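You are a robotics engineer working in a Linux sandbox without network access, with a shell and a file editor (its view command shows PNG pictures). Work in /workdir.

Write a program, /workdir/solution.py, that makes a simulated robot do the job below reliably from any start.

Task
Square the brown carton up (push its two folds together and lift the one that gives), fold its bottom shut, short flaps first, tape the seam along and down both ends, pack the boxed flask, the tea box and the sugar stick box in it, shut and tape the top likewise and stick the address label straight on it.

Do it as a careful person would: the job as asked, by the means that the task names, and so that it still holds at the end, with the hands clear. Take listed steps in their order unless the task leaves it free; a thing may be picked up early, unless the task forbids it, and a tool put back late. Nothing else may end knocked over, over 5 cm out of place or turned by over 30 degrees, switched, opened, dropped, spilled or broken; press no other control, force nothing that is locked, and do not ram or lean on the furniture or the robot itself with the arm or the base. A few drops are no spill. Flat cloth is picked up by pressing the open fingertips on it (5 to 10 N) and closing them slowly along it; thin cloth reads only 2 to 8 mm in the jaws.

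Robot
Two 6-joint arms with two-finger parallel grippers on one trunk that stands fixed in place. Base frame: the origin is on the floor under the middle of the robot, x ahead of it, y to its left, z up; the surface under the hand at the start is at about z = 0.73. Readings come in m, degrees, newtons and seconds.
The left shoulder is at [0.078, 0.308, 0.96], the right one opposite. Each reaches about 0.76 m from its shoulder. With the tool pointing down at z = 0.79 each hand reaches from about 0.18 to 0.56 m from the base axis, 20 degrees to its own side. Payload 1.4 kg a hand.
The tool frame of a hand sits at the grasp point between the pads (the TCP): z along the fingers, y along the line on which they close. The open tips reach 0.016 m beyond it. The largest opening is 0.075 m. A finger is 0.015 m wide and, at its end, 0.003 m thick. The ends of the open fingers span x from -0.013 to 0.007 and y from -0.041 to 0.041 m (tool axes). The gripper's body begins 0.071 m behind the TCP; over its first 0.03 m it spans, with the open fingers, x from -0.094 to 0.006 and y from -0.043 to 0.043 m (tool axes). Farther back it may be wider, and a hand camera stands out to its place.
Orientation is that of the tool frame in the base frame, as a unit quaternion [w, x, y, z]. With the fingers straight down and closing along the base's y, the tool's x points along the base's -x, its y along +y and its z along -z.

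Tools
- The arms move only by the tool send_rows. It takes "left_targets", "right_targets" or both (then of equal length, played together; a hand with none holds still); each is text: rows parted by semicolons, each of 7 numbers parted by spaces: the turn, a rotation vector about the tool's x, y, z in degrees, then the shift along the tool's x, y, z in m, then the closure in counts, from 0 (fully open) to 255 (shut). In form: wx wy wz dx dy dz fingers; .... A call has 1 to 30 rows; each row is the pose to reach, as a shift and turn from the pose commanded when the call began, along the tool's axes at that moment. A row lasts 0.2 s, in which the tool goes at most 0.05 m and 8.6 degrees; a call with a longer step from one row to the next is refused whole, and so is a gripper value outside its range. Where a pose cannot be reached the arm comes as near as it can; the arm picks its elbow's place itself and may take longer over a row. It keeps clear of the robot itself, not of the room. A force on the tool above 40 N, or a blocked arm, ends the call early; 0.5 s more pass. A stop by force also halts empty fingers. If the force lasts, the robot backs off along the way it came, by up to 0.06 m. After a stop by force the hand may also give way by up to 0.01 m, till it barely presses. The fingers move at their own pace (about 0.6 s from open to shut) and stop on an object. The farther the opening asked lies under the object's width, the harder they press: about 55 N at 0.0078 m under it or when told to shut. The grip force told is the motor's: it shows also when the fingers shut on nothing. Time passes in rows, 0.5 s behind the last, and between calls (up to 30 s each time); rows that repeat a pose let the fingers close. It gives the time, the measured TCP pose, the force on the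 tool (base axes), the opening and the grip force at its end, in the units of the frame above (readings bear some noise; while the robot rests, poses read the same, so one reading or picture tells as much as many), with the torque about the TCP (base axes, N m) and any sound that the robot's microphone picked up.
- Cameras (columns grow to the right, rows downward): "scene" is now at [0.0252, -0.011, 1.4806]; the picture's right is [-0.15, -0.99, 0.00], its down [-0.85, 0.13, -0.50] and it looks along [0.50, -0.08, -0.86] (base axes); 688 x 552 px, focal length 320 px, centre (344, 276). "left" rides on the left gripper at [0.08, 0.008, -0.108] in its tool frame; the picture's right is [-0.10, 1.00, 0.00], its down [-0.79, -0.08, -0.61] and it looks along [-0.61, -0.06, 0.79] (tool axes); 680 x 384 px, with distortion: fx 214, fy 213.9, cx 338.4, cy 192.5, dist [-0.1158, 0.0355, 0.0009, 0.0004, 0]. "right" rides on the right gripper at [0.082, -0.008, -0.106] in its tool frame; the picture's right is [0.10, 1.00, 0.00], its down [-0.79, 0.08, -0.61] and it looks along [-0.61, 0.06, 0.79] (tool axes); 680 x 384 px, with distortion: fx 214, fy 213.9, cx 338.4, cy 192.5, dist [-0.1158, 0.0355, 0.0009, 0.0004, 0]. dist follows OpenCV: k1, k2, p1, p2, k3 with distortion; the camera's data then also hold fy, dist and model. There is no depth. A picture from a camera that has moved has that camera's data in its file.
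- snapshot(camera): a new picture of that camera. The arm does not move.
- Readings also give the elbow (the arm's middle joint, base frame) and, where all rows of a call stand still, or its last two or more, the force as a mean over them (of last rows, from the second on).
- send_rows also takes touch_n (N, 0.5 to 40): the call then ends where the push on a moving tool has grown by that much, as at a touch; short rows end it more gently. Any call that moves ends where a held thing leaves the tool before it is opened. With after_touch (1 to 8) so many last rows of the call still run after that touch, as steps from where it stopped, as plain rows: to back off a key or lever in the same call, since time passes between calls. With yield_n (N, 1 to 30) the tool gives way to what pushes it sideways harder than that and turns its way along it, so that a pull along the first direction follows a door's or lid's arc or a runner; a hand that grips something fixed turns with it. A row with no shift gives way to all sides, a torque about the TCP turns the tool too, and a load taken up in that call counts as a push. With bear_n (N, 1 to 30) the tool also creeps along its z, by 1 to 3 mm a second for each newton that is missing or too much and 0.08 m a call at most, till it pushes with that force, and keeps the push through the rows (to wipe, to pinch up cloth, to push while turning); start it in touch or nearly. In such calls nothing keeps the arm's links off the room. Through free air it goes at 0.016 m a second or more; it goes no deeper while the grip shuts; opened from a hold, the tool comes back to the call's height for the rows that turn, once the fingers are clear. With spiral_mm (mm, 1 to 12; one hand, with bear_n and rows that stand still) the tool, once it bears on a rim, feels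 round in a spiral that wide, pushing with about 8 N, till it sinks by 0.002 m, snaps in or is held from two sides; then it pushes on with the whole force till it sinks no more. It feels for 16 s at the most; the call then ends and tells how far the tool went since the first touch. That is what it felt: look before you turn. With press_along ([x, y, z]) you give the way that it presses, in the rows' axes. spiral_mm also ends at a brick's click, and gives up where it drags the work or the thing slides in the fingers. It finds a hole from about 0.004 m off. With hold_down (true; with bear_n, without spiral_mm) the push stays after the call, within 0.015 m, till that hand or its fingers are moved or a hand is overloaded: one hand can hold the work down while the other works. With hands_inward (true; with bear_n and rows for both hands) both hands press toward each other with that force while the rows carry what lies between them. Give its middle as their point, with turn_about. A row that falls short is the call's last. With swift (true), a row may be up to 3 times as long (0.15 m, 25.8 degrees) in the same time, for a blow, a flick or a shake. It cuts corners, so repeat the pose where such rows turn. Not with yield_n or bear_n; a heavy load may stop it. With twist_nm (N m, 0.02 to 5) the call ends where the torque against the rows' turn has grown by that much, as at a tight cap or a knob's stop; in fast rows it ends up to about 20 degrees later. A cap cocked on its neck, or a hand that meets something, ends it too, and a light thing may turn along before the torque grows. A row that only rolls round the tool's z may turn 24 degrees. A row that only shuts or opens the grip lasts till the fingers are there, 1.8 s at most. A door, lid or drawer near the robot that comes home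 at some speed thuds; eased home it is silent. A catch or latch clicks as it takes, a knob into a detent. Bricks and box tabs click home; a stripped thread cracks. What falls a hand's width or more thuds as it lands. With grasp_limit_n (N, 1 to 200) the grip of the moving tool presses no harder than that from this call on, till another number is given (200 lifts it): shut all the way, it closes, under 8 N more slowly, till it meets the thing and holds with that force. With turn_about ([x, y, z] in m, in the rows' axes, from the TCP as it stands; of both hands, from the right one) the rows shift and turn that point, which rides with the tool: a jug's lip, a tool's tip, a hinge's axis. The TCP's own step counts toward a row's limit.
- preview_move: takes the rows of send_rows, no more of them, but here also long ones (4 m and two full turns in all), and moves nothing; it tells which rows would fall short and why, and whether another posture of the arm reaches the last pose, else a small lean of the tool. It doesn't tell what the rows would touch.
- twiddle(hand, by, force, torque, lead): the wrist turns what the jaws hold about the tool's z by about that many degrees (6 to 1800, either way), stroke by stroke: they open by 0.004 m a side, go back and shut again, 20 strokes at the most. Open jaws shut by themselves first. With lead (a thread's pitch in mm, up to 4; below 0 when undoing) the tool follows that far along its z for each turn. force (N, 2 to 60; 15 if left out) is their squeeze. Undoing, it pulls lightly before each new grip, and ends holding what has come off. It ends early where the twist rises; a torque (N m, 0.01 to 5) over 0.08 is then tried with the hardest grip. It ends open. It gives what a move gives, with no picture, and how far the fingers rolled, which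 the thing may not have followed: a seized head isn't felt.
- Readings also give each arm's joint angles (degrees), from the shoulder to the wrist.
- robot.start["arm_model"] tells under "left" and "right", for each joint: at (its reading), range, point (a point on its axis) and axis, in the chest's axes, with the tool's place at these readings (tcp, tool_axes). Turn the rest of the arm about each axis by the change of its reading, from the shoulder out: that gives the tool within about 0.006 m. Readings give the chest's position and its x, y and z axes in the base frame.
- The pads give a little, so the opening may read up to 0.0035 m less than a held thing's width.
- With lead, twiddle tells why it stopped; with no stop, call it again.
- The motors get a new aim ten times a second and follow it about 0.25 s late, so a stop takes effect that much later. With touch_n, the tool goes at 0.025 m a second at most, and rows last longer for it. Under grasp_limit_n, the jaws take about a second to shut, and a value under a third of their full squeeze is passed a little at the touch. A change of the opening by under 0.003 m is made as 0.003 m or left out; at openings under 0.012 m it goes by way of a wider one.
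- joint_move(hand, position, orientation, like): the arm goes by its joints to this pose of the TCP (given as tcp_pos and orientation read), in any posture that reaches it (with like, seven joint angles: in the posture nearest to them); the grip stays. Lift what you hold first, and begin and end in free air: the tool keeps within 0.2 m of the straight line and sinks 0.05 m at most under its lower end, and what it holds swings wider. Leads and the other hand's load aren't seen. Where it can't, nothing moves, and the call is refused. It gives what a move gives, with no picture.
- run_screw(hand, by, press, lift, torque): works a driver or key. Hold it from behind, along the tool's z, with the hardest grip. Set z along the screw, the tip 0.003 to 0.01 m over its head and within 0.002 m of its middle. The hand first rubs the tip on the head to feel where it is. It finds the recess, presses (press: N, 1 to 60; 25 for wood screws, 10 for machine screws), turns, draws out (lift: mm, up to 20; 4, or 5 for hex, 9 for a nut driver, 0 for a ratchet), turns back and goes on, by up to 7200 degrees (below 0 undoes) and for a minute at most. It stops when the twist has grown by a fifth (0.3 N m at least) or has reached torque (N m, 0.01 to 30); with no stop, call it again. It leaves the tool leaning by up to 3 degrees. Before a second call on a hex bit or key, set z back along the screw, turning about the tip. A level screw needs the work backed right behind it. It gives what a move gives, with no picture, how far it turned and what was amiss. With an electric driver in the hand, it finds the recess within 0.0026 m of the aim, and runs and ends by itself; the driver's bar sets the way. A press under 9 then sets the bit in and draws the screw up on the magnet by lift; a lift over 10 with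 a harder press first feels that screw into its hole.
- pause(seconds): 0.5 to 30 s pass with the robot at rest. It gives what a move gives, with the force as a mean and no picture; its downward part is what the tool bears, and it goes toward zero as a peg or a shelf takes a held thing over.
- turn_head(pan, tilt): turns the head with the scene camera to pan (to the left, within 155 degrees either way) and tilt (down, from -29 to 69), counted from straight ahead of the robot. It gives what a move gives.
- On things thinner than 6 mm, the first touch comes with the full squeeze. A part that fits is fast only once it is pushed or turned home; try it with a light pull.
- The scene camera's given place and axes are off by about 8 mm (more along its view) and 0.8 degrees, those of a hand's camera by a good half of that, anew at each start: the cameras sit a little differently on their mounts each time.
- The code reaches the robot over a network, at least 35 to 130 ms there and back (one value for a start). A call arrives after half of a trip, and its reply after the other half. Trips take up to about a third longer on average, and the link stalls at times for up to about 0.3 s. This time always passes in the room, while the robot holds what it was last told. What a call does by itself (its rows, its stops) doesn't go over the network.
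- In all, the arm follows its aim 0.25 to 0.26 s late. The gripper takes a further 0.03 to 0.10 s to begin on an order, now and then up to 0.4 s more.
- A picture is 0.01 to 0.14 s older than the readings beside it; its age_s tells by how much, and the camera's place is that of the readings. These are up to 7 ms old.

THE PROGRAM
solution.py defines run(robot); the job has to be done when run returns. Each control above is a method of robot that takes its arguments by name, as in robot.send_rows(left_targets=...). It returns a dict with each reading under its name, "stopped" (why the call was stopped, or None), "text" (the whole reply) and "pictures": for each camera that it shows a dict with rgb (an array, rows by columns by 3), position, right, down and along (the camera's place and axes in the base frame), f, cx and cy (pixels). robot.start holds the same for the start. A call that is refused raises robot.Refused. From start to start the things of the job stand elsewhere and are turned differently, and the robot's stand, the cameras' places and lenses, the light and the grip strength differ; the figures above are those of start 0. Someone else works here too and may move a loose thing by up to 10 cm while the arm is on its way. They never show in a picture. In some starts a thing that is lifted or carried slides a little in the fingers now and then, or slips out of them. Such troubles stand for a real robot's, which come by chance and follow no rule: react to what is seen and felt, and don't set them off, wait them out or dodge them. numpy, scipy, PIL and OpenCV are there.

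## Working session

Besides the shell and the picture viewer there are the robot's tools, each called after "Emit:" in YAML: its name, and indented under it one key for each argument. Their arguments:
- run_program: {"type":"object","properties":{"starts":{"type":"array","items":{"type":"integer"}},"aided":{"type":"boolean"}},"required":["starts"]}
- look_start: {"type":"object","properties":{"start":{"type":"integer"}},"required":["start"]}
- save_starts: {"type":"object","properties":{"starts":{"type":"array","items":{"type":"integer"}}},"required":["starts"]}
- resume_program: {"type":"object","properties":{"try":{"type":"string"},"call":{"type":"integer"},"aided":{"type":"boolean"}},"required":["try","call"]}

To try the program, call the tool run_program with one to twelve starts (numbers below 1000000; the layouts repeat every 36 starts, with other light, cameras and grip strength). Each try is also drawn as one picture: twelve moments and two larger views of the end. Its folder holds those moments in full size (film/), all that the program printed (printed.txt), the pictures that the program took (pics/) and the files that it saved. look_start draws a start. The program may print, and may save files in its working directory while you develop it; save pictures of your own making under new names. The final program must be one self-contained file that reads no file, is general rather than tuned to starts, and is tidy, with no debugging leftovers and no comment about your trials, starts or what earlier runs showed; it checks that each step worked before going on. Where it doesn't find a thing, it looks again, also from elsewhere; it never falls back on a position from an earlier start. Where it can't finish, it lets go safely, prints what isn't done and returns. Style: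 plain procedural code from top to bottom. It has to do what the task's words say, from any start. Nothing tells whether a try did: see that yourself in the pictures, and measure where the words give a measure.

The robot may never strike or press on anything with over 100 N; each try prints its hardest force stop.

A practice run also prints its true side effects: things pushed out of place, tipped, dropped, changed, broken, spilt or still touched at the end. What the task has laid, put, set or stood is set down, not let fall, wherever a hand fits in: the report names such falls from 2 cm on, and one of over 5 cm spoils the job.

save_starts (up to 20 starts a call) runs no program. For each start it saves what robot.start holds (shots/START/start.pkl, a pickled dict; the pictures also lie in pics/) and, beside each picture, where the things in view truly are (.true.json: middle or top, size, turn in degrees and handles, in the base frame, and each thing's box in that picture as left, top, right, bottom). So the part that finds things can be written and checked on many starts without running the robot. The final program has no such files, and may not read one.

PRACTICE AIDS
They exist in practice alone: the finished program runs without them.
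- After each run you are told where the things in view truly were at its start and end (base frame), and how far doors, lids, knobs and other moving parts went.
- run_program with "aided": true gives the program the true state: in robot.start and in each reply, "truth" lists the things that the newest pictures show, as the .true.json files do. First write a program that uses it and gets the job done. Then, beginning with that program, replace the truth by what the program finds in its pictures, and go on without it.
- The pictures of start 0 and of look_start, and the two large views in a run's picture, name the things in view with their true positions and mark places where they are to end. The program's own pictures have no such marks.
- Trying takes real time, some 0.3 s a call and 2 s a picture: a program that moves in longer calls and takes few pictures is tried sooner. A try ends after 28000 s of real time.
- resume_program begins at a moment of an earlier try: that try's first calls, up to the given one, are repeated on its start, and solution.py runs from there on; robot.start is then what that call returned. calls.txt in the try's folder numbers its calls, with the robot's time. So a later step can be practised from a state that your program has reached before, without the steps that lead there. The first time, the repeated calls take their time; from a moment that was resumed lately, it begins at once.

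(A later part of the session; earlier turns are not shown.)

```bash
cd /workdir; cat src/6_pack.py src/8_plan.py src/9_run.py
```

```text
# ---------------------------------------------------------------- packing

# The boxes lie side by side along the seam. For each: where it is grasped, its middle along the carton, where across it
# the box comes down, pushes to make room and ends, and the tilt that keeps the hand off the wall.
LANES = {"flask": (0.015, 0.02, (0.035, 0.054, 0.051), 22), "tea": (0.035, 0.003, (-0.015, 0.007, 0.003), 14),
         "sugar": (0.01, 0.05, (-0.056, -0.037, -0.054), -18)}


def packing_grasp(name):
    return box_grasp(name, 55, LANES[name][0])


def packing_yaw(name, things):
    """How well the left hand can take a box for packing, and the box's yaw counted from the end that suits."""
    centre, yaw, _ = things[name]
    others = [thing for other, thing in things.items() if other != name]
    return max((grasp_ease("left", packing_grasp(name), (centre, turned), others), turned) for turned in (wrap(yaw), wrap(yaw + 180)))


def in_carton(grasp, size, place, along, across, rise, tilt, width=0.0, borne=1.0):
    """A box whose middle is over this place in the carton, and its lowest edge `rise` over the floor."""
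    axes = turn(Z, place[1] - 90) @ turn(X, tilt)
    low = size[1] / 2 * sin(abs(tilt)) + size[2] / 2 * cos(tilt)
    middle = on_table(*place[0][:2]) + turn(Z, place[1]) @ [across, -along, 0.0075 + low + rise]
    return holding(grasp, middle - axes[:, 2] * size[2] / 2, axes, width, borne)


def packing_ease(place, things):
    ways = []
    for name, (ahead, along, (_, _, across), tilt) in LANES.items():
        size = BOXES[name][0]
        grasp = (name, np.array([ahead, 0, size[2]]), tool(0, 55))
        ways += [in_carton(grasp, size, place, along, 0, 0.21, 0), in_carton(grasp, size, place, along, across, 0, tilt)]
    return ease("left", ways, things)


def pack(name):
    prepare(name)
    if name in DONE:
        return
    for _ in range(2):
        if packing_ease(THINGS["carton"], obstacles("carton")) < 0 and apart(THINGS["carton"], PLAN["pack"]) > 0.03:
            tow(PLAN["pack"])
    grasp, (_, along, (first, pushed, last), tilt) = packing_grasp(name), LANES[name]
    pick_up("left", grasp, packing_yaw(name, THINGS)[1])
    place, size = find_carton(), ARMS["left"]["source"][2]

    def at(*stage):
        return in_carton(grasp, size, place, along, *stage)

    travel("left", at(0, 0.225, 0))
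    confirm_carton()
    move("left", at(0, 0.2, 0), speed=0.06)
    trim("left")
    try:
        move("left", at(0, 0.13, 0), at(first / 2, 0.09, tilt / 2), speed=0.08)
        for nearer in (0, 0.012, 0.024):
            move("left", at(first - nearer, 0.06, tilt), at(first - nearer, 0.01, tilt), speed=0.06)
            if lag("left")[2] < 0.018:
                break
        move("left", at(pushed - nearer, 0.01, tilt), at(last - nearer, 0.006, tilt), speed=0.05)
        last -= nearer
        move("left", at(last, -0.004, tilt, 0, 0), speed=0.04)
        check(lag("left")[2] < 0.032, "the %s doesn't get down into the carton" % name)
        width = opening("left") + 0.007
        ARMS["left"]["held"] = []
        move("left", *[at(last, 0, tilt, width, 0)] * 3, at(last - 0.04 * sin(tilt), 0.04, tilt, width, 0), speed=0.05)
    finally:
        width = 0.0 if ARMS["left"]["held"] else 0.04
        if width:
            DONE.add(name)
        move("left", at(0, 0.1, 0, width, 0), at(0, 0.22, 0, width, 0), speed=0.12)
    rest("left")


# ---------------------------------------------------------------- where the work is done

def clear(thing, things, overhang):
    """How well a footprint keeps off the things and on the table, on the scale of `ease`."""
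    corners = posed([block(0, thing[2])], *thing[0][:2], thing[1])[0]
    near, left = STATE["edges"]
    return min(corners[:, 0].min() - near + overhang, left - corners[:, 1].max() + overhang, *[gap(thing, other) for other in things]) / 0.02


def choose(stage, x, y, yaw, turns, *ratings, span=0.12):
    """Plans a stage at the place near a nominal one whose worst rating is best. A place chosen before is preferred."""
    steps = np.arange(-span, span + 0.001, 0.02)
    options = [(np.hypot(dx, dy) / 0.4 + abs(more) / 100, (on_table(x + dx, y + dy), yaw + more)) for dx in steps for dy in steps for more in turns]
    if stage in PLAN:
        options.append((np.hypot(*(PLAN[stage][0][:2] - (x, y))) / 0.4 - 0.3, PLAN[stage]))
    score = -np.inf
    for cost, place in sorted(options, key=lambda option: option[0]):
        value = 0.8
        for rating in ratings:
            if value - cost > score:
                value = min(value, rating(place))
        if value - cost > score:
            PLAN[stage], score = place, value - cost
            STATE.setdefault("scores", {})[stage] = value
    return PLAN[stage]


def squaring_zone(flat):
    return flat[0] + 0.055 * heading(flat[1] + 90), flat[1], (0.273, SPAN + 0.11, 0.18)


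def make_plan():
    """Chooses the places, given the things that stay where they are. Returns the footprints that the boxes have to keep off."""
    fixed, zones = obstacles(*BOXES, "flat", "carton", "gun"), []
    centre, yaw, _ = STATE["gun place"]
    back = choose("gun back", *centre[:2], yaw, (0, -9, 9, -17, 17), lambda place: gun_grasp(place, place, fixed)[0] + 0.4, span=0.02)
    choose("gun", 0.42, -0.5, 65, (0, -10, 10, -20), lambda place: clear((*place, (0.2, 0.1, 0.06)), fixed, 0.015),
           lambda place: grasp_ease("right", FOR_TAPING, place, fixed), lambda place: gun_grasp(back, place, fixed)[0] + 0.4)
    near = fixed + [(*PLAN["gun"], (0.307, 0.125, 0.058))]

    def stands(place, overhang=0.07):
        return clear(carton_at("upright", place), fixed, overhang)

    for form in ("upright",) if "bottom taped" in DONE else ("upright", "bottom up"):
        shut = choose("shut " + form, 0.455, -0.15, 5, (0, -7, 7), stands, lambda place: folding_ease(on_rim(form, place), near))
        tape = choose("tape " + form, 0.46, -0.13, 60, (0, -5, 7, 14), stands, lambda place: stands(blend(shut, place, 0.5)),
                      lambda place: taping_ease(on_rim(form, place), fixed),
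                      lambda place: 1 if form == "upright" else tumbling_ease(place, place, HIGH_HOLD, near))
        if form == "bottom up":
            zones += [carton_at(form, blend(shut, tape, part)) for part in (0, 0.5, 1)]
    pack = choose("pack", 0.44, -0.08, 50, (0, -15, 15), lambda place: stands(place, 0.09), lambda place: packing_ease(place, fixed),
                  lambda place: pinching_ease(on_rim("upright", place), near),
                  lambda place: standing_ease("on end", place, (place[0], place[1] - 90), near, 3)[0])
    tipped = (pack[0], pack[1] - 90)
    zones.append(carton_at("upright", THINGS["carton"] if STATE["form"] == "upright" else pack))
    if STATE["form"] not in ("on end", "upright"):
        centre, yaw = (THINGS["carton"] if "bottom taped" in DONE else PLAN["tape bottom up"])[:2]
        PLAN.pop("lift", None)
        start = choose("lift", *centre[:2], yaw, (0, -7, -14), stands, lambda place: 0.3 + tumbling_ease(place, place, LOW_HOLD, near), span=0.1)
        on_end = choose("on end", 0.43, -0.11, 0, (0, -10, -20), lambda place: clear(carton_at("on end", place), fixed, 0.07),
                        lambda place: min(clear(part, fixed, 0.15) for part in swept(start, place) + trail("on end", place, tipped)),
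                        lambda place: tumbling_ease(start, place, TIPPING[1:] + ((90, 0.05, 0.03),), near),
                        lambda place: standing_ease("on end", place, tipped, near)[0])
        zones += [carton_at("bottom up", start), carton_at("on end", on_end), *swept(start, on_end), *trail("on end", on_end, tipped)]
    if "flat" in THINGS:
        flat, around = THINGS["flat"], obstacles(*BOXES, "flat")
        centre, yaw = choose("square", *flat[0][:2], flat[1], [0] + [yaw - flat[1] for yaw in (-15, -5, 5, 15, 25)],
                             lambda place: clear(squaring_zone(place), around, 0.08), lambda place: squaring_ease(place, around),
                             lambda place: standing_ease("lying", tube_of(place), PLAN["shut bottom up"], around)[0],
                             lambda place: 1 if abs(place[1] - flat[1]) < 4 else turning_ease((place, (place[0], flat[1])), around) + 0.3, span=0.16)
        zones += [flat, squaring_zone((centre, yaw)), (centre + (SPAN / 2 + 0.07) * heading(yaw + 90), yaw, (0.2, 0.14, 0.1))]
    if "top taped" in DONE:
        centre, yaw, _ = THINGS["carton"]
        choose("label", *centre[:2], yaw, (0,), stands, lambda place: labelling_ease(place, fixed), span=0.16)
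    return zones


def parked(name, things, zones):
    """How well a box keeps out of the way and lies ready for packing."""
    others = [thing for other, thing in things.items() if other not in (name, "flat", "carton")]
    room_left = min(clear(things[name], zones + others, 0.025), 1)
    return room_left if room_left < 0 else min(room_left, packing_yaw(name, {**dict(enumerate(others)), name: things[name], "carton": zones_carton(zones)})[0])


def zones_carton(zones):
    return carton_at("upright", THINGS["carton"] if STATE["form"] == "upright" else PLAN["pack"])


def shifting_grasp(name, goal, things):
    """The best hand, grasp and pair of yaws to take a box from where it lies to a goal."""
    others = [thing for other, thing in things.items() if other != name]
    options = []
    for hand in HANDS:
        for pitch, ahead in ((70, 0), (85, 0), (55, 0), (45, -0.03)):
            grasp = box_grasp(name, pitch, ahead)
            ends = [max((grasp_ease(hand, grasp, (place[0], yaw), others), yaw) for yaw in (wrap(place[1]), wrap(place[1] + 180)))
                    for place in (things[name], goal)]
            options.append((min(ends[0][0], ends[1][0]), hand, grasp, ends[0][1], ends[1][1]))
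            if options[-1][0] > 0.6:
                return options[-1]
    return max(options, key=lambda option: option[0])


def parking_moves(zones):
    """A few moves after which all boxes that lie on the table are well parked."""
    names = [name for name in BOXES if name in THINGS]
    near, left = STATE["edges"]
    chance, best, score = np.random.default_rng(0), [], min([parked(name, THINGS, zones) for name in names] + [1])
    for _ in range(60):
        if score > 0.25 - 0.15 * len(best):
            break
        things, moves, worst = dict(THINGS), [], 1
        for name in chance.permutation(names):
            if parked(name, things, zones) < 0.3 or chance.random() < 0.2:
                spots = [(on_table(*chance.uniform((near + 0.04, 0.05), (0.6, min(left - 0.03, 0.42)))), chance.uniform(-100, 20), things[name][2]) for _ in range(80)]
                goal = max(spots, key=lambda spot: parked(name, {**things, name: spot}, zones) - apart(spot, things[name]))
                rating, *shift = shifting_grasp(name, goal, things)
                things[name], worst = goal, min(worst, rating + 0.3)
                moves.append((goal, *shift))
        value = min(worst, *[parked(name, things, zones) for name in names]) - 0.15 * len(moves)
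        if value > score:
            best, score = moves, value
    STATE.setdefault("scores", {})["park"] = score
    return best


def prepare(*needed):
    """Looks at the table, plans the places and moves boxes that are in the way."""
    if "carton" in THINGS:
        find_carton()
    survey(*needed, *[name for name in BOXES if name not in DONE])
    for name in BOXES:
        if name in THINGS and STATE["form"] == "upright" and gap((THINGS[name][0], 0, (0, 0)), THINGS["carton"]) < 0:
            del THINGS[name]
            DONE.add(name)
    moves = parking_moves(make_plan())
    for goal, hand, grasp, yaw, goal_yaw in moves:
        rest(*[other for other in HANDS if other != hand])
        pick_up(hand, grasp, yaw)
        put_down(hand, (goal[0], goal_yaw))
    if moves:
        rest(*HANDS)
        survey(*[name for name in needed if name not in DONE])


# ---------------------------------------------------------------- the job

STEPS = [("find the things", get_bearings, lambda: "bearings" in DONE),
         ("square the carton", square_carton, lambda: STATE["form"] != "flat" and (STATE["form"] != "lying" or STATE["shear"] > -22)),
         ("stand it bottom up", stand_bottom_up, lambda: STATE["form"] not in ("flat", "lying")),
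         ("shut and tape the bottom", lambda: shut_and_tape("bottom"), lambda: "bottom taped" in DONE),
         ("lay it on its end", lay_on_end, lambda: STATE["form"] in ("on end", "upright")),
         ("stand it upright", stand_upright, lambda: STATE["form"] == "upright"),
         ("pack the flask", lambda: pack("flask"), lambda: "flask" in DONE),
         ("pack the tea", lambda: pack("tea"), lambda: "tea" in DONE),
         ("pack the sugar", lambda: pack("sugar"), lambda: "sugar" in DONE),
         ("shut and tape the top", lambda: shut_and_tape("top"), lambda: "top taped" in DONE),
         ("put the gun back", return_gun, lambda: "gun back" in DONE),
         ("stick the label on", stick_label, lambda: "label" in DONE)]
ATTEMPTS = 6


def begin(robot):
    for record in (STATE, THINGS, PLAN, DONE):
        record.clear()
    STATE.update({"robot": robot, "last": robot.start, "table colour": {}, "mount": {camera: np.zeros(6) for camera in ("scene", *HANDS)},
                  "form": "flat", "folds": OPEN, "bent": np.zeros(4), "sealed": False, "strips": 0})
    THINGS.update(unseen=(on_table(0.6, -0.2), 0, (0.8, 1.4, 0.08)), leaflet=(on_table(0.7, -0.2), 0, (0.2, 0.8, 0.27)))
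    for hand in HANDS:
        ARMS[hand] = {"offset": np.zeros(6), "shift": np.zeros(3), "trim": np.zeros(6), "held": [], "aim": read_pose(hand), "adrift": False}
        ARMS[hand].update(way=way(*read_pose(hand), WIDE), home=joints(hand))


def stand_back():
    """Frees both hands and takes them aside."""
    for action in (let_go, rest, let_go, rest):
        for hand in HANDS:
            try:
                if not at_rest(hand):
                    action(hand)
            except (Trouble, STATE["robot"].Refused) as trouble:
                print("Drawing the %s hand back: %s." % (hand, trouble))


def run(robot):
    begin(robot)
    attempts, upset = {name: 0 for name, _, _ in STEPS}, False
    while True:
        to_do = [(name, step) for name, step, done in STEPS if not done()]
        if not to_do:
            print("The carton is packed, taped and labelled.")
            return
        name, step = to_do[0]
        if attempts[name] == ATTEMPTS:
            print("Not done: %s." % ", ".join(name for name, _ in to_do))
            return
        try:
            if upset and "bearings" in DONE:
                recognise_carton()
            else:
                step()
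                attempts[name] += 1
            upset = False
        except (Trouble, robot.Refused) as trouble:
            print("Trying to %s: %s." % (name, trouble))
            attempts[name] += 1
            upset = True
            stand_back()
```

```bash
cd /workdir; cat src/2_vision.py; cat src/7_label.py
```

```text
# ---------------------------------------------------------------- pictures

# Colours are logarithms of red/green and blue/green, counted from the table's.
NEUTRAL = (0.18, -0.13)
BROWN = (0.38, -0.43)
ORANGE = (0.6, -0.83)
PLATE = block((0.039, 0, 0.87), (0.238, 0.856, 0))
FINGERS = [np.array(part) / 1000 for part in (
    [[5.6, -38.3, 16], [4.2, -41.2, 16], [-6.1, -37.5, 13.6], [-39.5, -37.5, -32.6], [7, -43.9, -12.8]],
    [[-39.5, -37.5, -32.6], [7, -43.9, -12.8], [7, -64.1, -61.7]],
    [[5, 37.7, 16], [4.8, 40.1, 16], [-7.4, 37.5, 14.9], [-39.7, 37.5, -36], [7, 43.9, -13.2]],
    [[-39.7, 37.5, -36], [7, 43.9, -13.2], [7, 59.4, -50.5], [7, 59.5, -70]])]


def project(view, points):
    d = (points - view["position"]) @ view["axes"]
    return view["middle"] + view["f"] * d[..., :2] / np.maximum(d[..., 2:], 0.02)


def on_level(view, pixels, z):
    rays = np.c_[(pixels - view["middle"]) / view["f"], np.ones(len(pixels))] @ view["axes"].T
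    return view["position"] + rays * (z - view["position"][2]) / rays[:, 2:]


def corrected(view, error):
    """The view of a camera that is shifted and turned on its mount."""
    return dict(view, position=view["position"] + view["axes"] @ error[:3], axes=view["axes"] @ Rotation.from_rotvec(error[3:]).as_matrix())


def carried(view, old, new):
    """The view of a camera that rides along from one pose of the tool to another."""
    R = new[1] @ old[1].T
    return dict(view, position=new[0] + R @ (view["position"] - old[0]), axes=R @ view["axes"])


def develop(picture, camera):
    """A picture without distortion and its colours, where the robot's readings place it."""
    rgb = np.asarray(picture["rgb"])
    if picture.get("dist") is not None:
        lens = np.array([[picture["f"], 0, picture["cx"]], [0, picture["fy"], picture["cy"]], [0, 0, 1]])
        rgb = cv2.undistort(rgb, lens, np.array(picture["dist"], float))
    light = np.log(cv2.GaussianBlur(rgb.astype(np.float32), (0, 0), 0.7) + 1)
    colour = np.dstack([light[..., 0] - light[..., 1], light[..., 2] - light[..., 1], light[..., 1]])
    if camera not in STATE["table colour"]:
        bright = colour[colour[..., 2] > np.percentile(colour[..., 2], 30)]
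        blueness = bright[:, 1] - bright[:, 0]
        STATE["table colour"][camera] = np.median(bright[blueness > np.percentile(blueness, 95) - 0.08], axis=0)
    return {"rgb": rgb, "colour": colour - STATE["table colour"][camera], "f": picture["f"], "position": np.array(picture["position"]),
            "axes": np.column_stack([picture[k] for k in ("right", "down", "along")]),
            "middle": np.array([picture["cx"], picture["cy"]]) - 0.5, "print": 7 if camera == "scene" else 31}


def look(camera="scene"):
    """A new picture, from where the camera truly is, with the parts marked that the robot hides."""
    picture = STATE["robot"].snapshot(camera=camera)["pictures"][camera]
    view = corrected(develop(picture, camera), STATE["mount"][camera])
    if camera in HANDS:
        view = carried(view, read_pose(camera), pose(camera))
    arms = np.zeros(view["rgb"].shape[:2], np.uint8)
    for hand in HANDS:
        middles, radii = present_body(hand)
        middles, radii = np.vstack([middles, np.linspace(root(hand), middles[0], 6)]), np.r_[radii, np.full(6, 0.06)]
        for pixel, depth, radius in zip(project(view, middles), (middles - view["position"]) @ view["axes"][:, 2], radii):
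            if depth > 0.05:
                cv2.circle(arms, (int(pixel[0]), int(pixel[1])), int(view["f"] * (radius + 0.02) / depth), 1, -1)
    grey = (distance(view, NEUTRAL) < 0.13) | (view["colour"][..., 2] < -1.6)
    solid = cv2.morphologyEx((grey * arms).astype(np.uint8), cv2.MORPH_OPEN, np.ones((4, 4)))
    if camera == "scene":
        solid |= outline(view, [PLATE])
    return dict(view, hidden=cv2.dilate(solid, np.ones((5, 5))) > 0)


def distance(view, colour):
    return np.hypot(view["colour"][..., 0] - colour[0], view["colour"][..., 1] - colour[1])


def tinted(view, colour):
    """Evidence for a colour: +1 on it, -1 on the table and on grey, NaN on other colours and behind the arms."""
    length = np.hypot(*colour)
    along = view["colour"][..., :2] @ colour / length
    aside = view["colour"][..., :2] @ (colour[1], -colour[0]) / length
    other = (np.abs(aside) > 0.16 + 0.1 * length) & (distance(view, NEUTRAL) > 0.13)
    evidence = np.where(distance(view, NEUTRAL) < 0.06, -1, np.clip(2 * along / length - 1, -1, 1))
    return np.where(other | view["hidden"], np.nan, evidence).astype(np.float32)


def without_print(evidence, width):
    """Evidence for a convex thing with the print and the glare on it left out; these may cut it by this width."""
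    patches = cv2.morphologyEx(cv2.morphologyEx((evidence > 0).astype(np.uint8), cv2.MORPH_OPEN, np.ones((3, 3))), cv2.MORPH_CLOSE, np.ones((width, width)))
    for contour in cv2.findContours(patches, cv2.RETR_EXTERNAL, cv2.CHAIN_APPROX_SIMPLE)[0]:
        hull = cv2.convexHull(contour)
        if cv2.contourArea(hull) < 1.7 * cv2.contourArea(contour):
            cv2.fillConvexPoly(patches, hull, 1)
    return np.where((cv2.erode(patches, np.ones((5, 5))) > 0) & ~(evidence > 0.5), 0.5, evidence)


def in_front(view, points):
    return ((points - view["position"]) @ view["axes"][:, 2]).min() > 0.03


def outline(view, parts):
    mask = np.zeros(view["rgb"].shape[:2], np.uint8)
    for part in parts:
        if in_front(view, part):
            cv2.fillConvexPoly(mask, cv2.convexHull(np.round(16 * project(view, part)).astype(np.int32)), 1, shift=4)
    return mask


def edge_points(view, parts, evidence, reach):
    """Where the evidence steps down near the outline of the parts: the two corners of each edge, the place between
    them, the outward direction and the pixel."""
    uv, first, spots = project(view, np.concatenate(parts)), 0, [np.zeros((0, 3))]
    for part in parts:
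        hull = first + cv2.convexHull(uv[first:first + len(part)].astype(np.float32), returnPoints=False)[:, 0]
        first += len(part)
        for i, j in zip(hull, np.roll(hull, -1)) if in_front(view, part) else ():
            count = min(int(np.linalg.norm(uv[j] - uv[i]) / 2.5), 60)
            spots.append(np.c_[np.full(count, i), np.full(count, j), (np.arange(count) + 0.5) / max(count, 1)])
    i, j, part = np.concatenate(spots).T
    i, j, part = i.astype(int), j.astype(int), part[:, None]
    along = (uv[j] - uv[i]) / np.linalg.norm(uv[j] - uv[i], axis=1)[:, None]
    out = along[:, ::-1] * [1, -1]
    at = uv[i] + part * (uv[j] - uv[i])
    outer = map_coordinates(outline(view, parts), (at + 1.8 * out).T[::-1], order=0, cval=1) == 0
    i, j, part, along, out, at = (a[outer] for a in (i, j, part, along, out, at))
    offsets = np.arange(-reach - 2, reach + 2.1, 0.25)
    across = at[:, None] + offsets[:, None] * out[:, None]
    line = np.mean([map_coordinates(evidence, (across + k * along[:, None]).T[::-1], order=1, cval=np.nan).T for k in (-1, 0, 1)], axis=0)
    step = np.nan_to_num(sum(line[:, 8 - k:len(offsets) - 8 - k] - line[:, 8 + k:len(offsets) - 8 + k] for k in (2, 4, 6, 8)) / 8)
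    best = (step * (1 - 0.3 * (offsets[8:-8] / reach) ** 2)).argmax(1)
    keep = (step.max(1) > 0.3) & (best > 0) & (best < step.shape[1] - 1)
    return [a[keep] for a in (i, j, part, out, at + offsets[8 + best][:, None] * out)]


def fit(scenes, guess, spread, reaches=(10, 6, 3, 2)):
    """Moves a model till its outline lies on the steps of the evidence. scenes(x) gives, for each picture, the view,
    the model's convex parts and the evidence. Returns x and how many points of the outline agree with it."""
    x, spread = np.array(guess, float), np.array(spread, float)
    for reach in reaches:
        found = [edge_points(*scene, reach) for scene in scenes(x)]

        def misfit(x):
            gaps = []
            for (view, parts, _), (i, j, part, out, at) in zip(scenes(x), found):
                uv = project(view, np.concatenate(parts))
                gaps.append(((uv[i] + part * (uv[j] - uv[i]) - at) * out).sum(1))
            return np.concatenate(gaps)

        gaps, step = misfit(x), np.zeros(len(x))
        slopes = np.column_stack([(misfit(x + 0.01 * change) - gaps) / 0.01 for change in np.diag(spread)])
        for scale in (1, 0.5, 0.25, 0.25, 0.25):
            weights = 1 / (1 + ((gaps + slopes @ step) / (scale * reach)) ** 2) / max(reach, 3) ** 2
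            step = -np.linalg.solve(slopes.T * weights @ slopes + np.eye(len(x)), slopes.T * weights @ gaps + (x - guess) / spread)
        x = x + step * spread
    return x, int((np.abs(gaps + slopes @ step) < 1).sum())


def climb(view, model, evidence, guess, spread):
    """Shifts a model till it covers as much of the evidence as it can. Returns what it covers and its parameters."""
    evidence, reluctance = np.nan_to_num(evidence), 3 + 0.001 * outline(view, model(guess)).sum()

    def cover(x):
        mask = outline(view, model(x))
        left, top, width, height = cv2.boundingRect(mask)
        window = np.s_[top:top + height, left:left + width]
        return (evidence[window] * mask[window]).sum() - reluctance * (((x - guess) / spread) ** 2).sum()

    x = np.array(guess, float)
    best = cover(x)
    for scale in (1, 0.5, 0.25, 0.12):
        for _ in range(8):
            before = best
            for change in np.vstack([np.diag(spread), -np.diag(spread)]) * scale:
                score = cover(x + change)
                if score > best:
                    best, x = score, x + change
            if best == before:
                break
    return best, x


def locate(view, model, evidence, guesses, spread):
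    """The parameters of a model that suit a picture best, and how well they do: 1 for a whole and sharp match."""
    spread = np.array(spread, float)
    x = max((climb(view, model, evidence, np.array(guess, float), spread) for guess in guesses), key=lambda found: found[0])[1]
    x = fit(lambda x: [(view, model(x), evidence)], x, spread)[0]
    mask = outline(view, model(x))
    width = int(np.sqrt(mask.sum()) / 8) * 2 + 5
    band = np.ones((width, width))
    inside, around = evidence[mask > cv2.erode(mask, band)], evidence[cv2.dilate(mask, band) > mask]
    if min(np.isfinite(inside).sum() - 0.2 * len(inside), np.isfinite(around).sum() - 0.15 * len(around)) <= 0:
        return x, 0.0
    return x, (np.nanmean(inside) - np.nanmean(around)) / 2


def share(pixels, region):
    """Which part of a region the pixels take up."""
    return pixels[region > 0].sum() / (np.count_nonzero(region) + 1)


def blobs(view, evidence, z, count=2):
    """Where the largest patches of evidence lie over the table, taken to be at the height z."""
    mask = cv2.morphologyEx((np.nan_to_num(evidence) > 0).astype(np.uint8), cv2.MORPH_CLOSE, np.ones((5, 5)))
    _, _, stats, middles = cv2.connectedComponentsWithStats(cv2.morphologyEx(mask, cv2.MORPH_OPEN, np.ones((3, 3))))
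    spots = on_level(view, middles[1:], z)[np.argsort(-stats[1:, cv2.CC_STAT_AREA]), :2]
    near, left = STATE["edges"]
    return spots[(spots[:, 0] > near - 0.05) & (spots[:, 0] < 1.05) & (spots[:, 1] < left + 0.05) & (spots[:, 1] > -0.9)][:count]


# ---------------------------------------------------------------- the things

BOXES = {"flask": ((0.17, 0.054, 0.054), (-0.13, 0.07)), "tea": ((0.115, 0.052, 0.042), (-0.27, -0.46)), "sugar": ((0.11, 0.045, 0.035), (0.63, 0.07))}
ROLL = np.array([[0.033 + 0.055 * cos(a), 0.0075 + 0.055 * sin(a), w] for a in range(0, 360, 20) for w in (-0.024, 0.024)])
GUN = [ROLL, block((-0.09, -0.018, 0), (0.126, 0.022, 0.03))]
NOSE = block((0.1415, -0.0505, 0), (0.024, 0.024, 0.05))
SIDE_PLATE = np.array([[x, y, -0.029] for x, y in ((-0.045, 0.021), (-0.045, -0.028), (0.15, -0.06), (0.15, -0.04), (0.065, 0.02))])
ON_PLATE = (0, 0)  # the gun's roll about its length and the droop of its tail
ATTITUDES = [ON_PLATE, (90, 6), (180, 4), (270, 22), (270, -48)]
LABEL = block((-0.026, 0, 0.075), (0.114, 0.076, 0))
LEAFLET = np.array([[-0.0965, -0.21, 0], [-0.0965, 0.21, 0], [0.06, -0.21, 0.265], [0.06, 0.21, 0.265]])
FLAT = [np.array([[u + du, v, np.interp(v, (0.035, 0.203), (0.0135, 0.0055))] for du in (0, 0.091) for v in strip])
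        for u in (-0.1365, -0.0455, 0.0455) for strip in ((0.203, 0.12), (0.12, 0.035), (0.035, -0.045), (-0.045, -0.125), (-0.125, -0.203))]


def shape(name, view):
    """A thing's parts in its own frame, the evidence for it in a picture, its size and the yaws at which to look for it."""
    light = np.where(view["hidden"], np.nan, view["colour"][..., 2])
    if name in BOXES:
        size, colour = BOXES[name]
        size = THINGS[name][2] if name in THINGS else size
        return [block((0, 0, size[2] / 2), size)], without_print(tinted(view, colour), view["print"]), size, range(0, 180, 45)
    if name == "gun":
        warm = np.maximum(view["colour"][..., :2] @ (1.0, -1.0) - 0.3, 2 * view["colour"][..., 0] - 1.2)
        warm = np.where(np.isnan(light) | (distance(view, BROWN) < 0.12), np.nan, np.clip(3 * warm - 1.5, -1, 1))
        return [part + 0.029 * Z for part in GUN], warm, (0.307, 0.125, 0.058), range(0, 360, 45)
    if name == "feeder":
        grey = (distance(view, (0.08, -0.04)) < 0.2) & (view["colour"][..., 0] > -0.06)
        dark = np.where(grey & ~view["hidden"], np.clip(-2.5 * light - 1.2, -1, 1), -1)
        between = cv2.morphologyEx(cv2.morphologyEx((dark > 0).astype(np.uint8), cv2.MORPH_OPEN, np.ones((2, 2))), cv2.MORPH_CLOSE, np.ones((35, 35)))
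        dark = np.where(distance(view, NEUTRAL) < 0.12, np.where(between, 1, np.nan), dark)
        return [block((0, 0, 0.0375), (0.118, 0.12, 0.075)), LABEL], dark, (0.156, 0.12, 0.075), (-20, 20)
    if name == "leaflet":
        white = np.where(distance(view, NEUTRAL) < 0.1, np.clip(8 * light - 2.4, -1, 1), -1)
        return [LEAFLET], without_print(np.where(np.isnan(light), np.nan, white), 31), (0.193, 0.42, 0.265, 30), (-15, 15)
    return FLAT, tinted(view, BROWN), (0.273, 0.413, 0.014), (-20, 20)


def gun_frame(x, roll, droop):
    """The middle and the axes of the gun where it rests on the table, rolled about its length and with its tail drooping."""
    axes = turn(Z, x[2]) @ turn(Y, -droop) @ turn(X, roll)
    return on_table(*x[:2]) - (np.vstack([*GUN, NOSE, SIDE_PLATE]) @ axes[2]).min() * Z, axes


def locate_gun(view, warm):
    """Looks for the gun, however it lies, wherever there is something as red as its handle. Returns its place, the match and its attitude."""
    orange = cv2.morphologyEx((distance(view, ORANGE) < 0.2).astype(np.uint8), cv2.MORPH_OPEN, np.ones((2, 2)))
    for contour in cv2.findContours(orange, cv2.RETR_EXTERNAL, cv2.CHAIN_APPROX_SIMPLE)[0]:
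        cv2.fillConvexPoly(orange, cv2.convexHull(contour), 1)
    red, found = (view["colour"][..., 0] > 0.7) & (orange == 0), [(None, 0, ON_PLATE)]
    for attitude in ATTITUDES:
        middle, axes = gun_frame((0, 0, 0), *attitude)
        *parts, plate, tail = [middle - TABLE * Z + part @ axes.T for part in (*GUN, SIDE_PLATE, block((-0.106, -0.018, 0), (0.06, 0.008, 0.012)))]
< truncated lines 263-307 >
...   for pan in (None, -10, 15, -35):
        if pan is not None:
            rest(*[hand for hand in HANDS if not ARMS[hand]["held"] and not ARMS[hand]["way"][3].any()])
            STATE["robot"].turn_head(pan=pan, tilt=62)
        view = look()
        needed = [name for name in needed if not find(name, view)]
        if pan is not None:
            STATE["robot"].turn_head(pan=-10, tilt=62)
        if not needed:
            return
    raise Trouble("can't find the " + " and the ".join(needed))


def glance():
    """Notes things that have clearly been moved. The arms may hide too much of them to tell more."""
    view = look()
    for name, before in list(THINGS.items()):
        if name in (*BOXES, "gun") and find(name, view) and np.linalg.norm(THINGS[name][0] - before[0]) < 0.025:
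            THINGS[name] = before


# ---------------------------------------------------------------- the carton

# A standing carton's yaw points to its far long wall; a lying one's along its flaps, from the near ones to the far ones.
RIM = {"bottom up": 0.187, "upright": 0.105}
LYING = {"lying": (0.273, 0.247, 0.177), "on end": (0.193, 0.177, 0.247)}
FLAP = 0.085
OPEN, SHUT = (0, 0, 0, 0), (90, 90, 90, 90)


def carton_parts(form, shear, folds):
    """The walls and the upper flaps (left, near, right, far), which are folded inward by these angles."""
    if form in LYING:
        walls = block((0, 0, LYING[form][2] / 2), LYING[form])
        return [walls + np.outer(walls[:, 2], sin(shear) * Y + (cos(shear) - 1) * Z)]
    rim = np.array([[x, y + x * sin(shear), RIM[form]] for x, y in ((0.0885, 0.1235), (-0.0885, 0.1235), (-0.0885, -0.1235), (0.0885, -0.1235))])
    parts = [np.vstack([rim, rim * [1, 1, 0]])]
    for a, b, fold in zip(rim, np.roll(rim, -1, axis=0), folds):
        edge = FLAP * (cos(fold) * Z + sin(fold) * np.cross(Z, b - a) / np.linalg.norm(b - a))
        parts.append(np.array([a, b, a + edge, b + edge]))
    return parts


def carton_at(form, place, folds=OPEN):
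    size = LYING[form] if form in LYING else (0.177, 0.247, RIM[form] + 0.004 + FLAP * cos(min(*folds, 90)))
    return on_table(*place[0][:2]), place[1], size


def note_carton(form, place, folds=OPEN):
    THINGS["carton"] = carton_at(form, place, folds)
    STATE.update(form=form, folds=np.array(folds, float))


def on_rim(form, place):
    return on_table(*place[0][:2]) + RIM.get(form, 0) * Z, place[1]


def drawings(view):
    """The colours of the leaflet's drawings of cartons; NaN elsewhere."""
    leaflet = outline(view, posed([LEAFLET], *THINGS["leaflet"][0][:2], THINGS["leaflet"][1]))
    return np.where(cv2.dilate(leaflet * (tinted(view, BROWN) > 0), np.ones((5, 5)))[..., None] > 0, view["colour"], np.nan)


def match_carton(view, form, folds, wide):
    """How well the carton is seen in this form, near where it was or anywhere, and its place, shear and folds."""
    evidence, shears = np.where(np.isnan(STATE["drawings"][..., 0]), tinted(view, BROWN), np.nan), (0, -35, -65) if form == "lying" else (0,)
    guesses = [(*THINGS["carton"][0][:2], THINGS["carton"][1], 0, *folds)] if "carton" in THINGS else []
    if wide:
        guesses += [(*(spot - 0.085 * sin(shear) * heading(yaw + 90)[:2]), yaw, shear, *folds) for shear in shears for yaw in range(-60, 91, 30)
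                    for spot in blobs(view, evidence, TABLE + 0.1, 1)]
    if not guesses:
        return 0, form, None
    spread = (0.02, 0.02, 12, 2 if "bottom taped" in DONE else 15 if form == "lying" else 5, 4, 4, 4, 4)
    x, match = locate(view, lambda x: posed(carton_parts(form, x[3], x[4:]), *x[:3]), evidence, guesses, spread)
    x[2] = wrap(x[2], 180) if form in LYING else wrap(x[2] - 30, 180) + 30
    return match, form, x


def accept_carton(match, form, x):
    check(match > 0.65, "the carton isn't seen")
    note_carton(form, (x[:2], x[2]), x[4:])
    STATE["shear"] = x[3]
    return on_rim(form, THINGS["carton"])


def find_carton(folds=None):
    """Looks for the carton, whose flaps should stand at `folds`, where it should be and then anywhere.
    Returns the middle of its rim (of its footprint while it lies) and its yaw."""
    folds = STATE["folds"] if folds is None else folds
    found = match_carton(look(), STATE["form"], folds, False)
    if found[0] < 0.72:
        found = match_carton(look(), STATE["form"], folds, True)
    return accept_carton(*found)


def confirm_carton():
    """Makes sure that the carton is still where it was when the hands set out, unless the arms hide too much of it."""
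    name, view = "flat" if "flat" in THINGS else "carton", look()
    centre, yaw, size = before = THINGS[name]
    if view["hidden"][outline(view, posed([block(size[2] / 2 * Z, size)], *centre[:2], yaw)) > 0].mean() > 0.65:
        return
    if name == "flat":
        match, now, THINGS[name] = find(name, view), THINGS[name], before
    else:
        match, _, x = match_carton(view, STATE["form"], STATE["folds"], False)
        now = x[:2], x[2]
    check(match > 0.55 and apart((centre[:2], yaw), (now[0][:2], now[1])) < 0.02, "the carton was moved")


def sprung_back():
    """The angles at which the upper flaps stand when they are let go."""
    return np.maximum(0.58 * (STATE["bent"] - 12.6), 0)


def plausible(view, match, form, x):
    """A match of the outline counts less if the top has the wrong shade: a face is bright, an open carton is dark inside."""
    if x is None:
        return 0
    corners = np.vstack(posed(carton_parts(form, x[3], x[4:]), *x[:3]))
    top = outline(view, [corners[corners[:, 2] > corners[:, 2].max() - 0.03]])
    bright = share(view["colour"][..., 2] > -0.3, top)
    expected = 1 if form in LYING else np.interp(x[4:].min(), (10, 45, 80), (0.15, 0.7, 1))
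    return match - 0.5 * abs(bright - expected) + 0.02 * (form == STATE["form"])


def recognise_carton():
    """Finds out how the carton stands after it was tipped, or after something went wrong."""
    if STATE["bent"].any():
        forms = [(STATE["form"], sprung_back())] + [(STATE["form"], SHUT)] * (STATE["strips"] > 0)
    elif "bottom taped" in DONE:
        forms = [("upright", OPEN)] + [("bottom up", SHUT), ("on end", OPEN)] * (not DONE & set(BOXES))
    else:
        forms = [("lying", OPEN)] + [("bottom up", OPEN)] * (STATE["form"] != "flat")
    view = look()
    found = max((match_carton(view, form, folds, True) for form, folds in forms), key=lambda found: plausible(view, *found))
    if STATE["form"] in ("flat", "lying") and find("flat", view) > max(found[0] - 0.05, 0.65):
        THINGS.pop("carton", None)
        STATE["form"] = "flat"
    else:
        accept_carton(*found)
        THINGS.pop("flat", None)
        STATE["sealed"] = STATE["bent"].any() and STATE["folds"].min() > 75


# ---------------------------------------------------------------- calibration

LOOKS = {"left": [((0.30, 0.12, 0.90), (-25, 85, 0)), ((0.42, 0.10, 0.88), (-40, 60, 0)), ((0.40, 0.20, 0.90), (20, 75, 0)),
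                  ((0.42, 0.05, 0.90), (-75, 35, 50)), ((0.42, 0.05, 0.90), (-60, 30, -60))],
         "right": [((0.30, -0.30, 0.90), (20, 85, 0)), ((0.42, -0.25, 0.88), (5, 55, 0)), ((0.40, -0.45, 0.90), (30, 70, 0)),
                   ((0.43, -0.28, 0.88), (55, 46, 0)), ((0.42, -0.22, 0.90), (20, 30, -90))]}


def calibrate_scene():
    """Finds how the scene camera sits on its mount from the outline of the robot's own base plate."""
    STATE["robot"].turn_head(pan=-10, tilt=62)
    view = look()
    dark = -2 * np.exp(2 * view["colour"][..., 2])
    error, agree = fit(lambda x: [(corrected(view, x), [PLATE], dark)], np.zeros(6), (0.01, 0.01, 0.02, 0.02, 0.02, 0.02), (14, 7, 4, 2, 2))
    check(agree > 60, "the base plate isn't seen")
    STATE["mount"]["scene"] = STATE["mount"]["scene"] + error
    find_edges(corrected(view, error))


def take_looks(hand):
    """Pictures of the things from several postures, each with the pose at which it was taken."""
    looks = []
    for p, angles in LOOKS[hand]:
        travel(hand, way(p, tool(*angles), WIDE))
        looks.append((look(hand), joints(hand), pose(hand)))
    rest(hand)
    return looks


def calibrate_arm(hand, looks, home):
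    """Finds the hand camera's place from the fingers in its pictures, then the offsets of the joints from the things in them.
    The readings' position is about true in the posture `home`."""
    view, _, (p, R) = looks[0]
    light = np.log(cv2.GaussianBlur(np.max([v["rgb"].mean(2) for v, _, _ in looks], axis=0), (0, 0), 0.7) + 1)
    dark = 1 - (np.clip(light - np.median(light[300:330, 300:380]), 0.15, 0.75) - 0.15) / 0.3
    fingers = [p + (part * [1, SIDE[hand], 1]) @ R.T for part in FINGERS]
    mount = fit(lambda x: [(corrected(view, np.r_[x, 0, 0, 0]), fingers, dark)], np.zeros(3), np.full(3, 0.005), (24, 16, 10, 5, 3, 2))[0]
    marks = []
    for view, q, at in looks:
        for name in (*BOXES, "flat"):
            parts, evidence = shape(name, view)[:2]
            marks.append((posed(parts, *THINGS[name][0][:2], THINGS[name][1]), evidence))

    def shift(x):
        return forward(hand, home)[0][4] - forward(hand, home + x[:6])[0][4] + x[6:9]

    def scenes(x):
        views = []
        for view, q, at in looks:
            points, axes = forward(hand, q + x[:6])
            views += [carried(corrected(view, np.r_[mount, x[9:]]), at, (points[4] + shift(x), axes))] * 4
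        return [(view, *mark) for view, mark in zip(views, marks)]

    x, agree = fit(scenes, np.zeros(12), (0.7, 0.7, 0.7, 2.5, 2.5, 2.5) + (0.002,) * 3 + (0.005,) * 3, (24, 16, 10, 6, 3, 2))
    check(agree > 300, "the %s hand's pictures don't match the scene" % hand)
    STATE["mount"][hand] = np.r_[mount, x[9:]]
    ARMS[hand].update(offset=x[:6], shift=shift(x))
    ARMS[hand]["way"] = way(*pose(hand), WIDE)


def get_bearings():
    rest(*HANDS)
    STATE["table colour"].clear()
    calibrate_scene()
    THINGS.clear()
    names = (*BOXES, "flat", "gun", "feeder", "leaflet")
    survey(*names)
    STATE["drawings"] = drawings(look())
    STATE.setdefault("gun place", THINGS["gun"])
    for hand in HANDS:
        if not ARMS[hand]["offset"].any():
            before, looks = dict(THINGS), take_looks(hand)
            survey(*names)
            check(all(apart(before[name], THINGS[name]) < 0.015 for name in (*BOXES, "flat")), "something was moved")
            calibrate_arm(hand, looks, ARMS[hand]["home"])
    DONE.add("bearings")


# ---------------------------------------------------------------- the label

def pinching(tip, yaw, pitch, width=0.0):
    R = tool(yaw, pitch, 90)
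    return way(tip - R @ [-0.003, 0, 0.016], R, width)


def at_feeder(label, inward, up=0.0, width=0.0):
    """The left hand's fingertips this far in from the label's free end."""
    centre, yaw = label[:2]
    return pinching(centre + (inward - 0.083) * heading(yaw) + (0.075 + up) * Z, yaw, 23, width)


def on_lid(box, along, up):
    """A point over the middle line of the far long flap."""
    return box[0] + turn(Z, box[1]) @ [0.043, along, 0.004 + up]


def laying(box, along, up, pitch, width=0.0):
    return pinching(on_lid(box, along, up), box[1] - 90, pitch, width)


def dabbing(box, along, up, down=0.0, width=0.0):
    R = tool(box[1], 58)
    return way(on_lid(box, along, up) - R @ [-0.013, 0, 0.016], R, width, -down * Z, on_lid(box, along, up))


def labelling_ease(place, things):
    box, feeder = on_rim("upright", place), THINGS["feeder"]
    pulls = [at_feeder(feeder, 0.015, 0, 0.04), at_feeder(feeder, -0.04, 0, 0.04), at_feeder(feeder, -0.095, 0.08)]
    return min(ease("left", pulls, [carton_at("upright", place, SHUT)]), ease("left", [laying(box, 0.03, 0.065, 12), laying(box, 0.041, 0.006, 26)], things),
               ease("right", [dabbing(box, -0.13, 0.06), dabbing(box, 0.05, 0, 6), dragging(place, (0, 0.109, 0), 0.05)], things))


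def find_label(view, guess, z):
    """The middle and the yaw of a label that lies at the height z, and how well it is seen."""
    light = cv2.morphologyEx(view["colour"][..., 2], cv2.MORPH_CLOSE, np.ones((3, 3)))
    near = outline(view, posed([block((0, 0, z), (0.2, 0.16, 0))], *guess[0][:2], guess[1])) > 0
    paper = np.where(near & (distance(view, NEUTRAL) < 0.15), np.clip(3 * light + 0.3, -1, 1), -1)
    evidence = without_print(np.where(view["hidden"], np.nan, paper), 1)
    x, match = locate(view, lambda x: posed([block((0, 0, z), (0.114, 0.076, 0))], *x), evidence, [(*guess[0][:2], guess[1])], (0.015, 0.015, 10))
    return (on_table(*x[:2]), x[2]), match


def take_label():
    centre, yaw, _ = THINGS["feeder"]
    (centre, yaw), match = find_label(look(), (centre - 0.026 * heading(yaw), yaw), 0.075)
    check(match > 0.5, "the label isn't seen on the feeder")
    feeder = (centre + 0.026 * heading(yaw), yaw)
    travel("left", at_feeder(feeder, -0.04, 0, 0.04))
    move("left", at_feeder(feeder, -0.02, 0, 0.04), speed=0.08)
    trim("left")
    depth = 0.013
    for _ in range(4):
        move("left", at_feeder(feeder, depth, 0, 0.04), speed=0.05)
        move("left", at_feeder(feeder, depth), grasp_limit_n=20)
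        caught = opening("left")
        if 0.00015 < caught < 0.002:
            break
        move("left", *[at_feeder(feeder, depth, 0, 0.04)] * 3)
        depth += -0.006 if caught > 0.002 else 0.005
    check(opening("left") < 0.002, "the label isn't alone in the jaws")
    move("left", *[at_feeder(feeder, *stage) for stage in ((-0.005, 0.005), (-0.035, 0.015), (-0.065, 0.04), (-0.095, 0.08))], speed=0.05)
    ARMS["left"]["held"] = [np.array([[0, 0.015, 0.05, 0.04], [0, 0.03, 0.1, 0.04]])]


def stick_label():
    prepare("feeder")
    box = slide_to(PLAN["label"])
    take_label()
    travel("left", laying(box, 0.03, 0.1, 12))
    travel("right", dabbing(box, -0.13, 0.06))
    move("left", laying(box, 0.03, 0.065, 12), speed=0.06)
    trim("left")
    move("left", *[laying(box, *stage) for stage in ((0.03, 0.047, 12), (0.036, 0.03, 14), (0.04, 0.015, 20), (0.041, 0.006, 26))], speed=0.04)
    move("right", dabbing(box, -0.03, 0.04), dabbing(box, -0.03, 0.01), speed=0.1)
    move("right", dabbing(box, -0.03, 0, 6), speed=0.05)
    ARMS["left"]["held"] = []
    move("left", *[laying(box, 0.041, 0.012, 28, 0.014)] * 2, laying(box, 0.08, 0.014, 28, 0.014), speed=0.04)
    move("left", laying(box, 0.16, 0.06, 28, 0.014), speed=0.1)
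    move("right", dabbing(box, -0.03, 0.015), speed=0.06)
    for along in (0, 0.03, -0.025):
        move("right", *[dabbing(box, along, up, down, 0.05) for up, down in ((0.015, 0), (0, 0), (0, 7), (0, 0), (0.015, 0))], speed=0.06)
    move("right", dabbing(box, -0.025, 0.07, 0, 0.05), speed=0.1)
    rest(*HANDS)
    box = find_carton(SHUT)
    label, match = find_label(look(), (on_lid(box, 0, 0), box[1] - 90), 0.109)
    check(match > 0.5 and abs(wrap(label[1] - box[1] - 90, 180)) < 10, "the label isn't seen straight on the carton")
    DONE.add("label")
```

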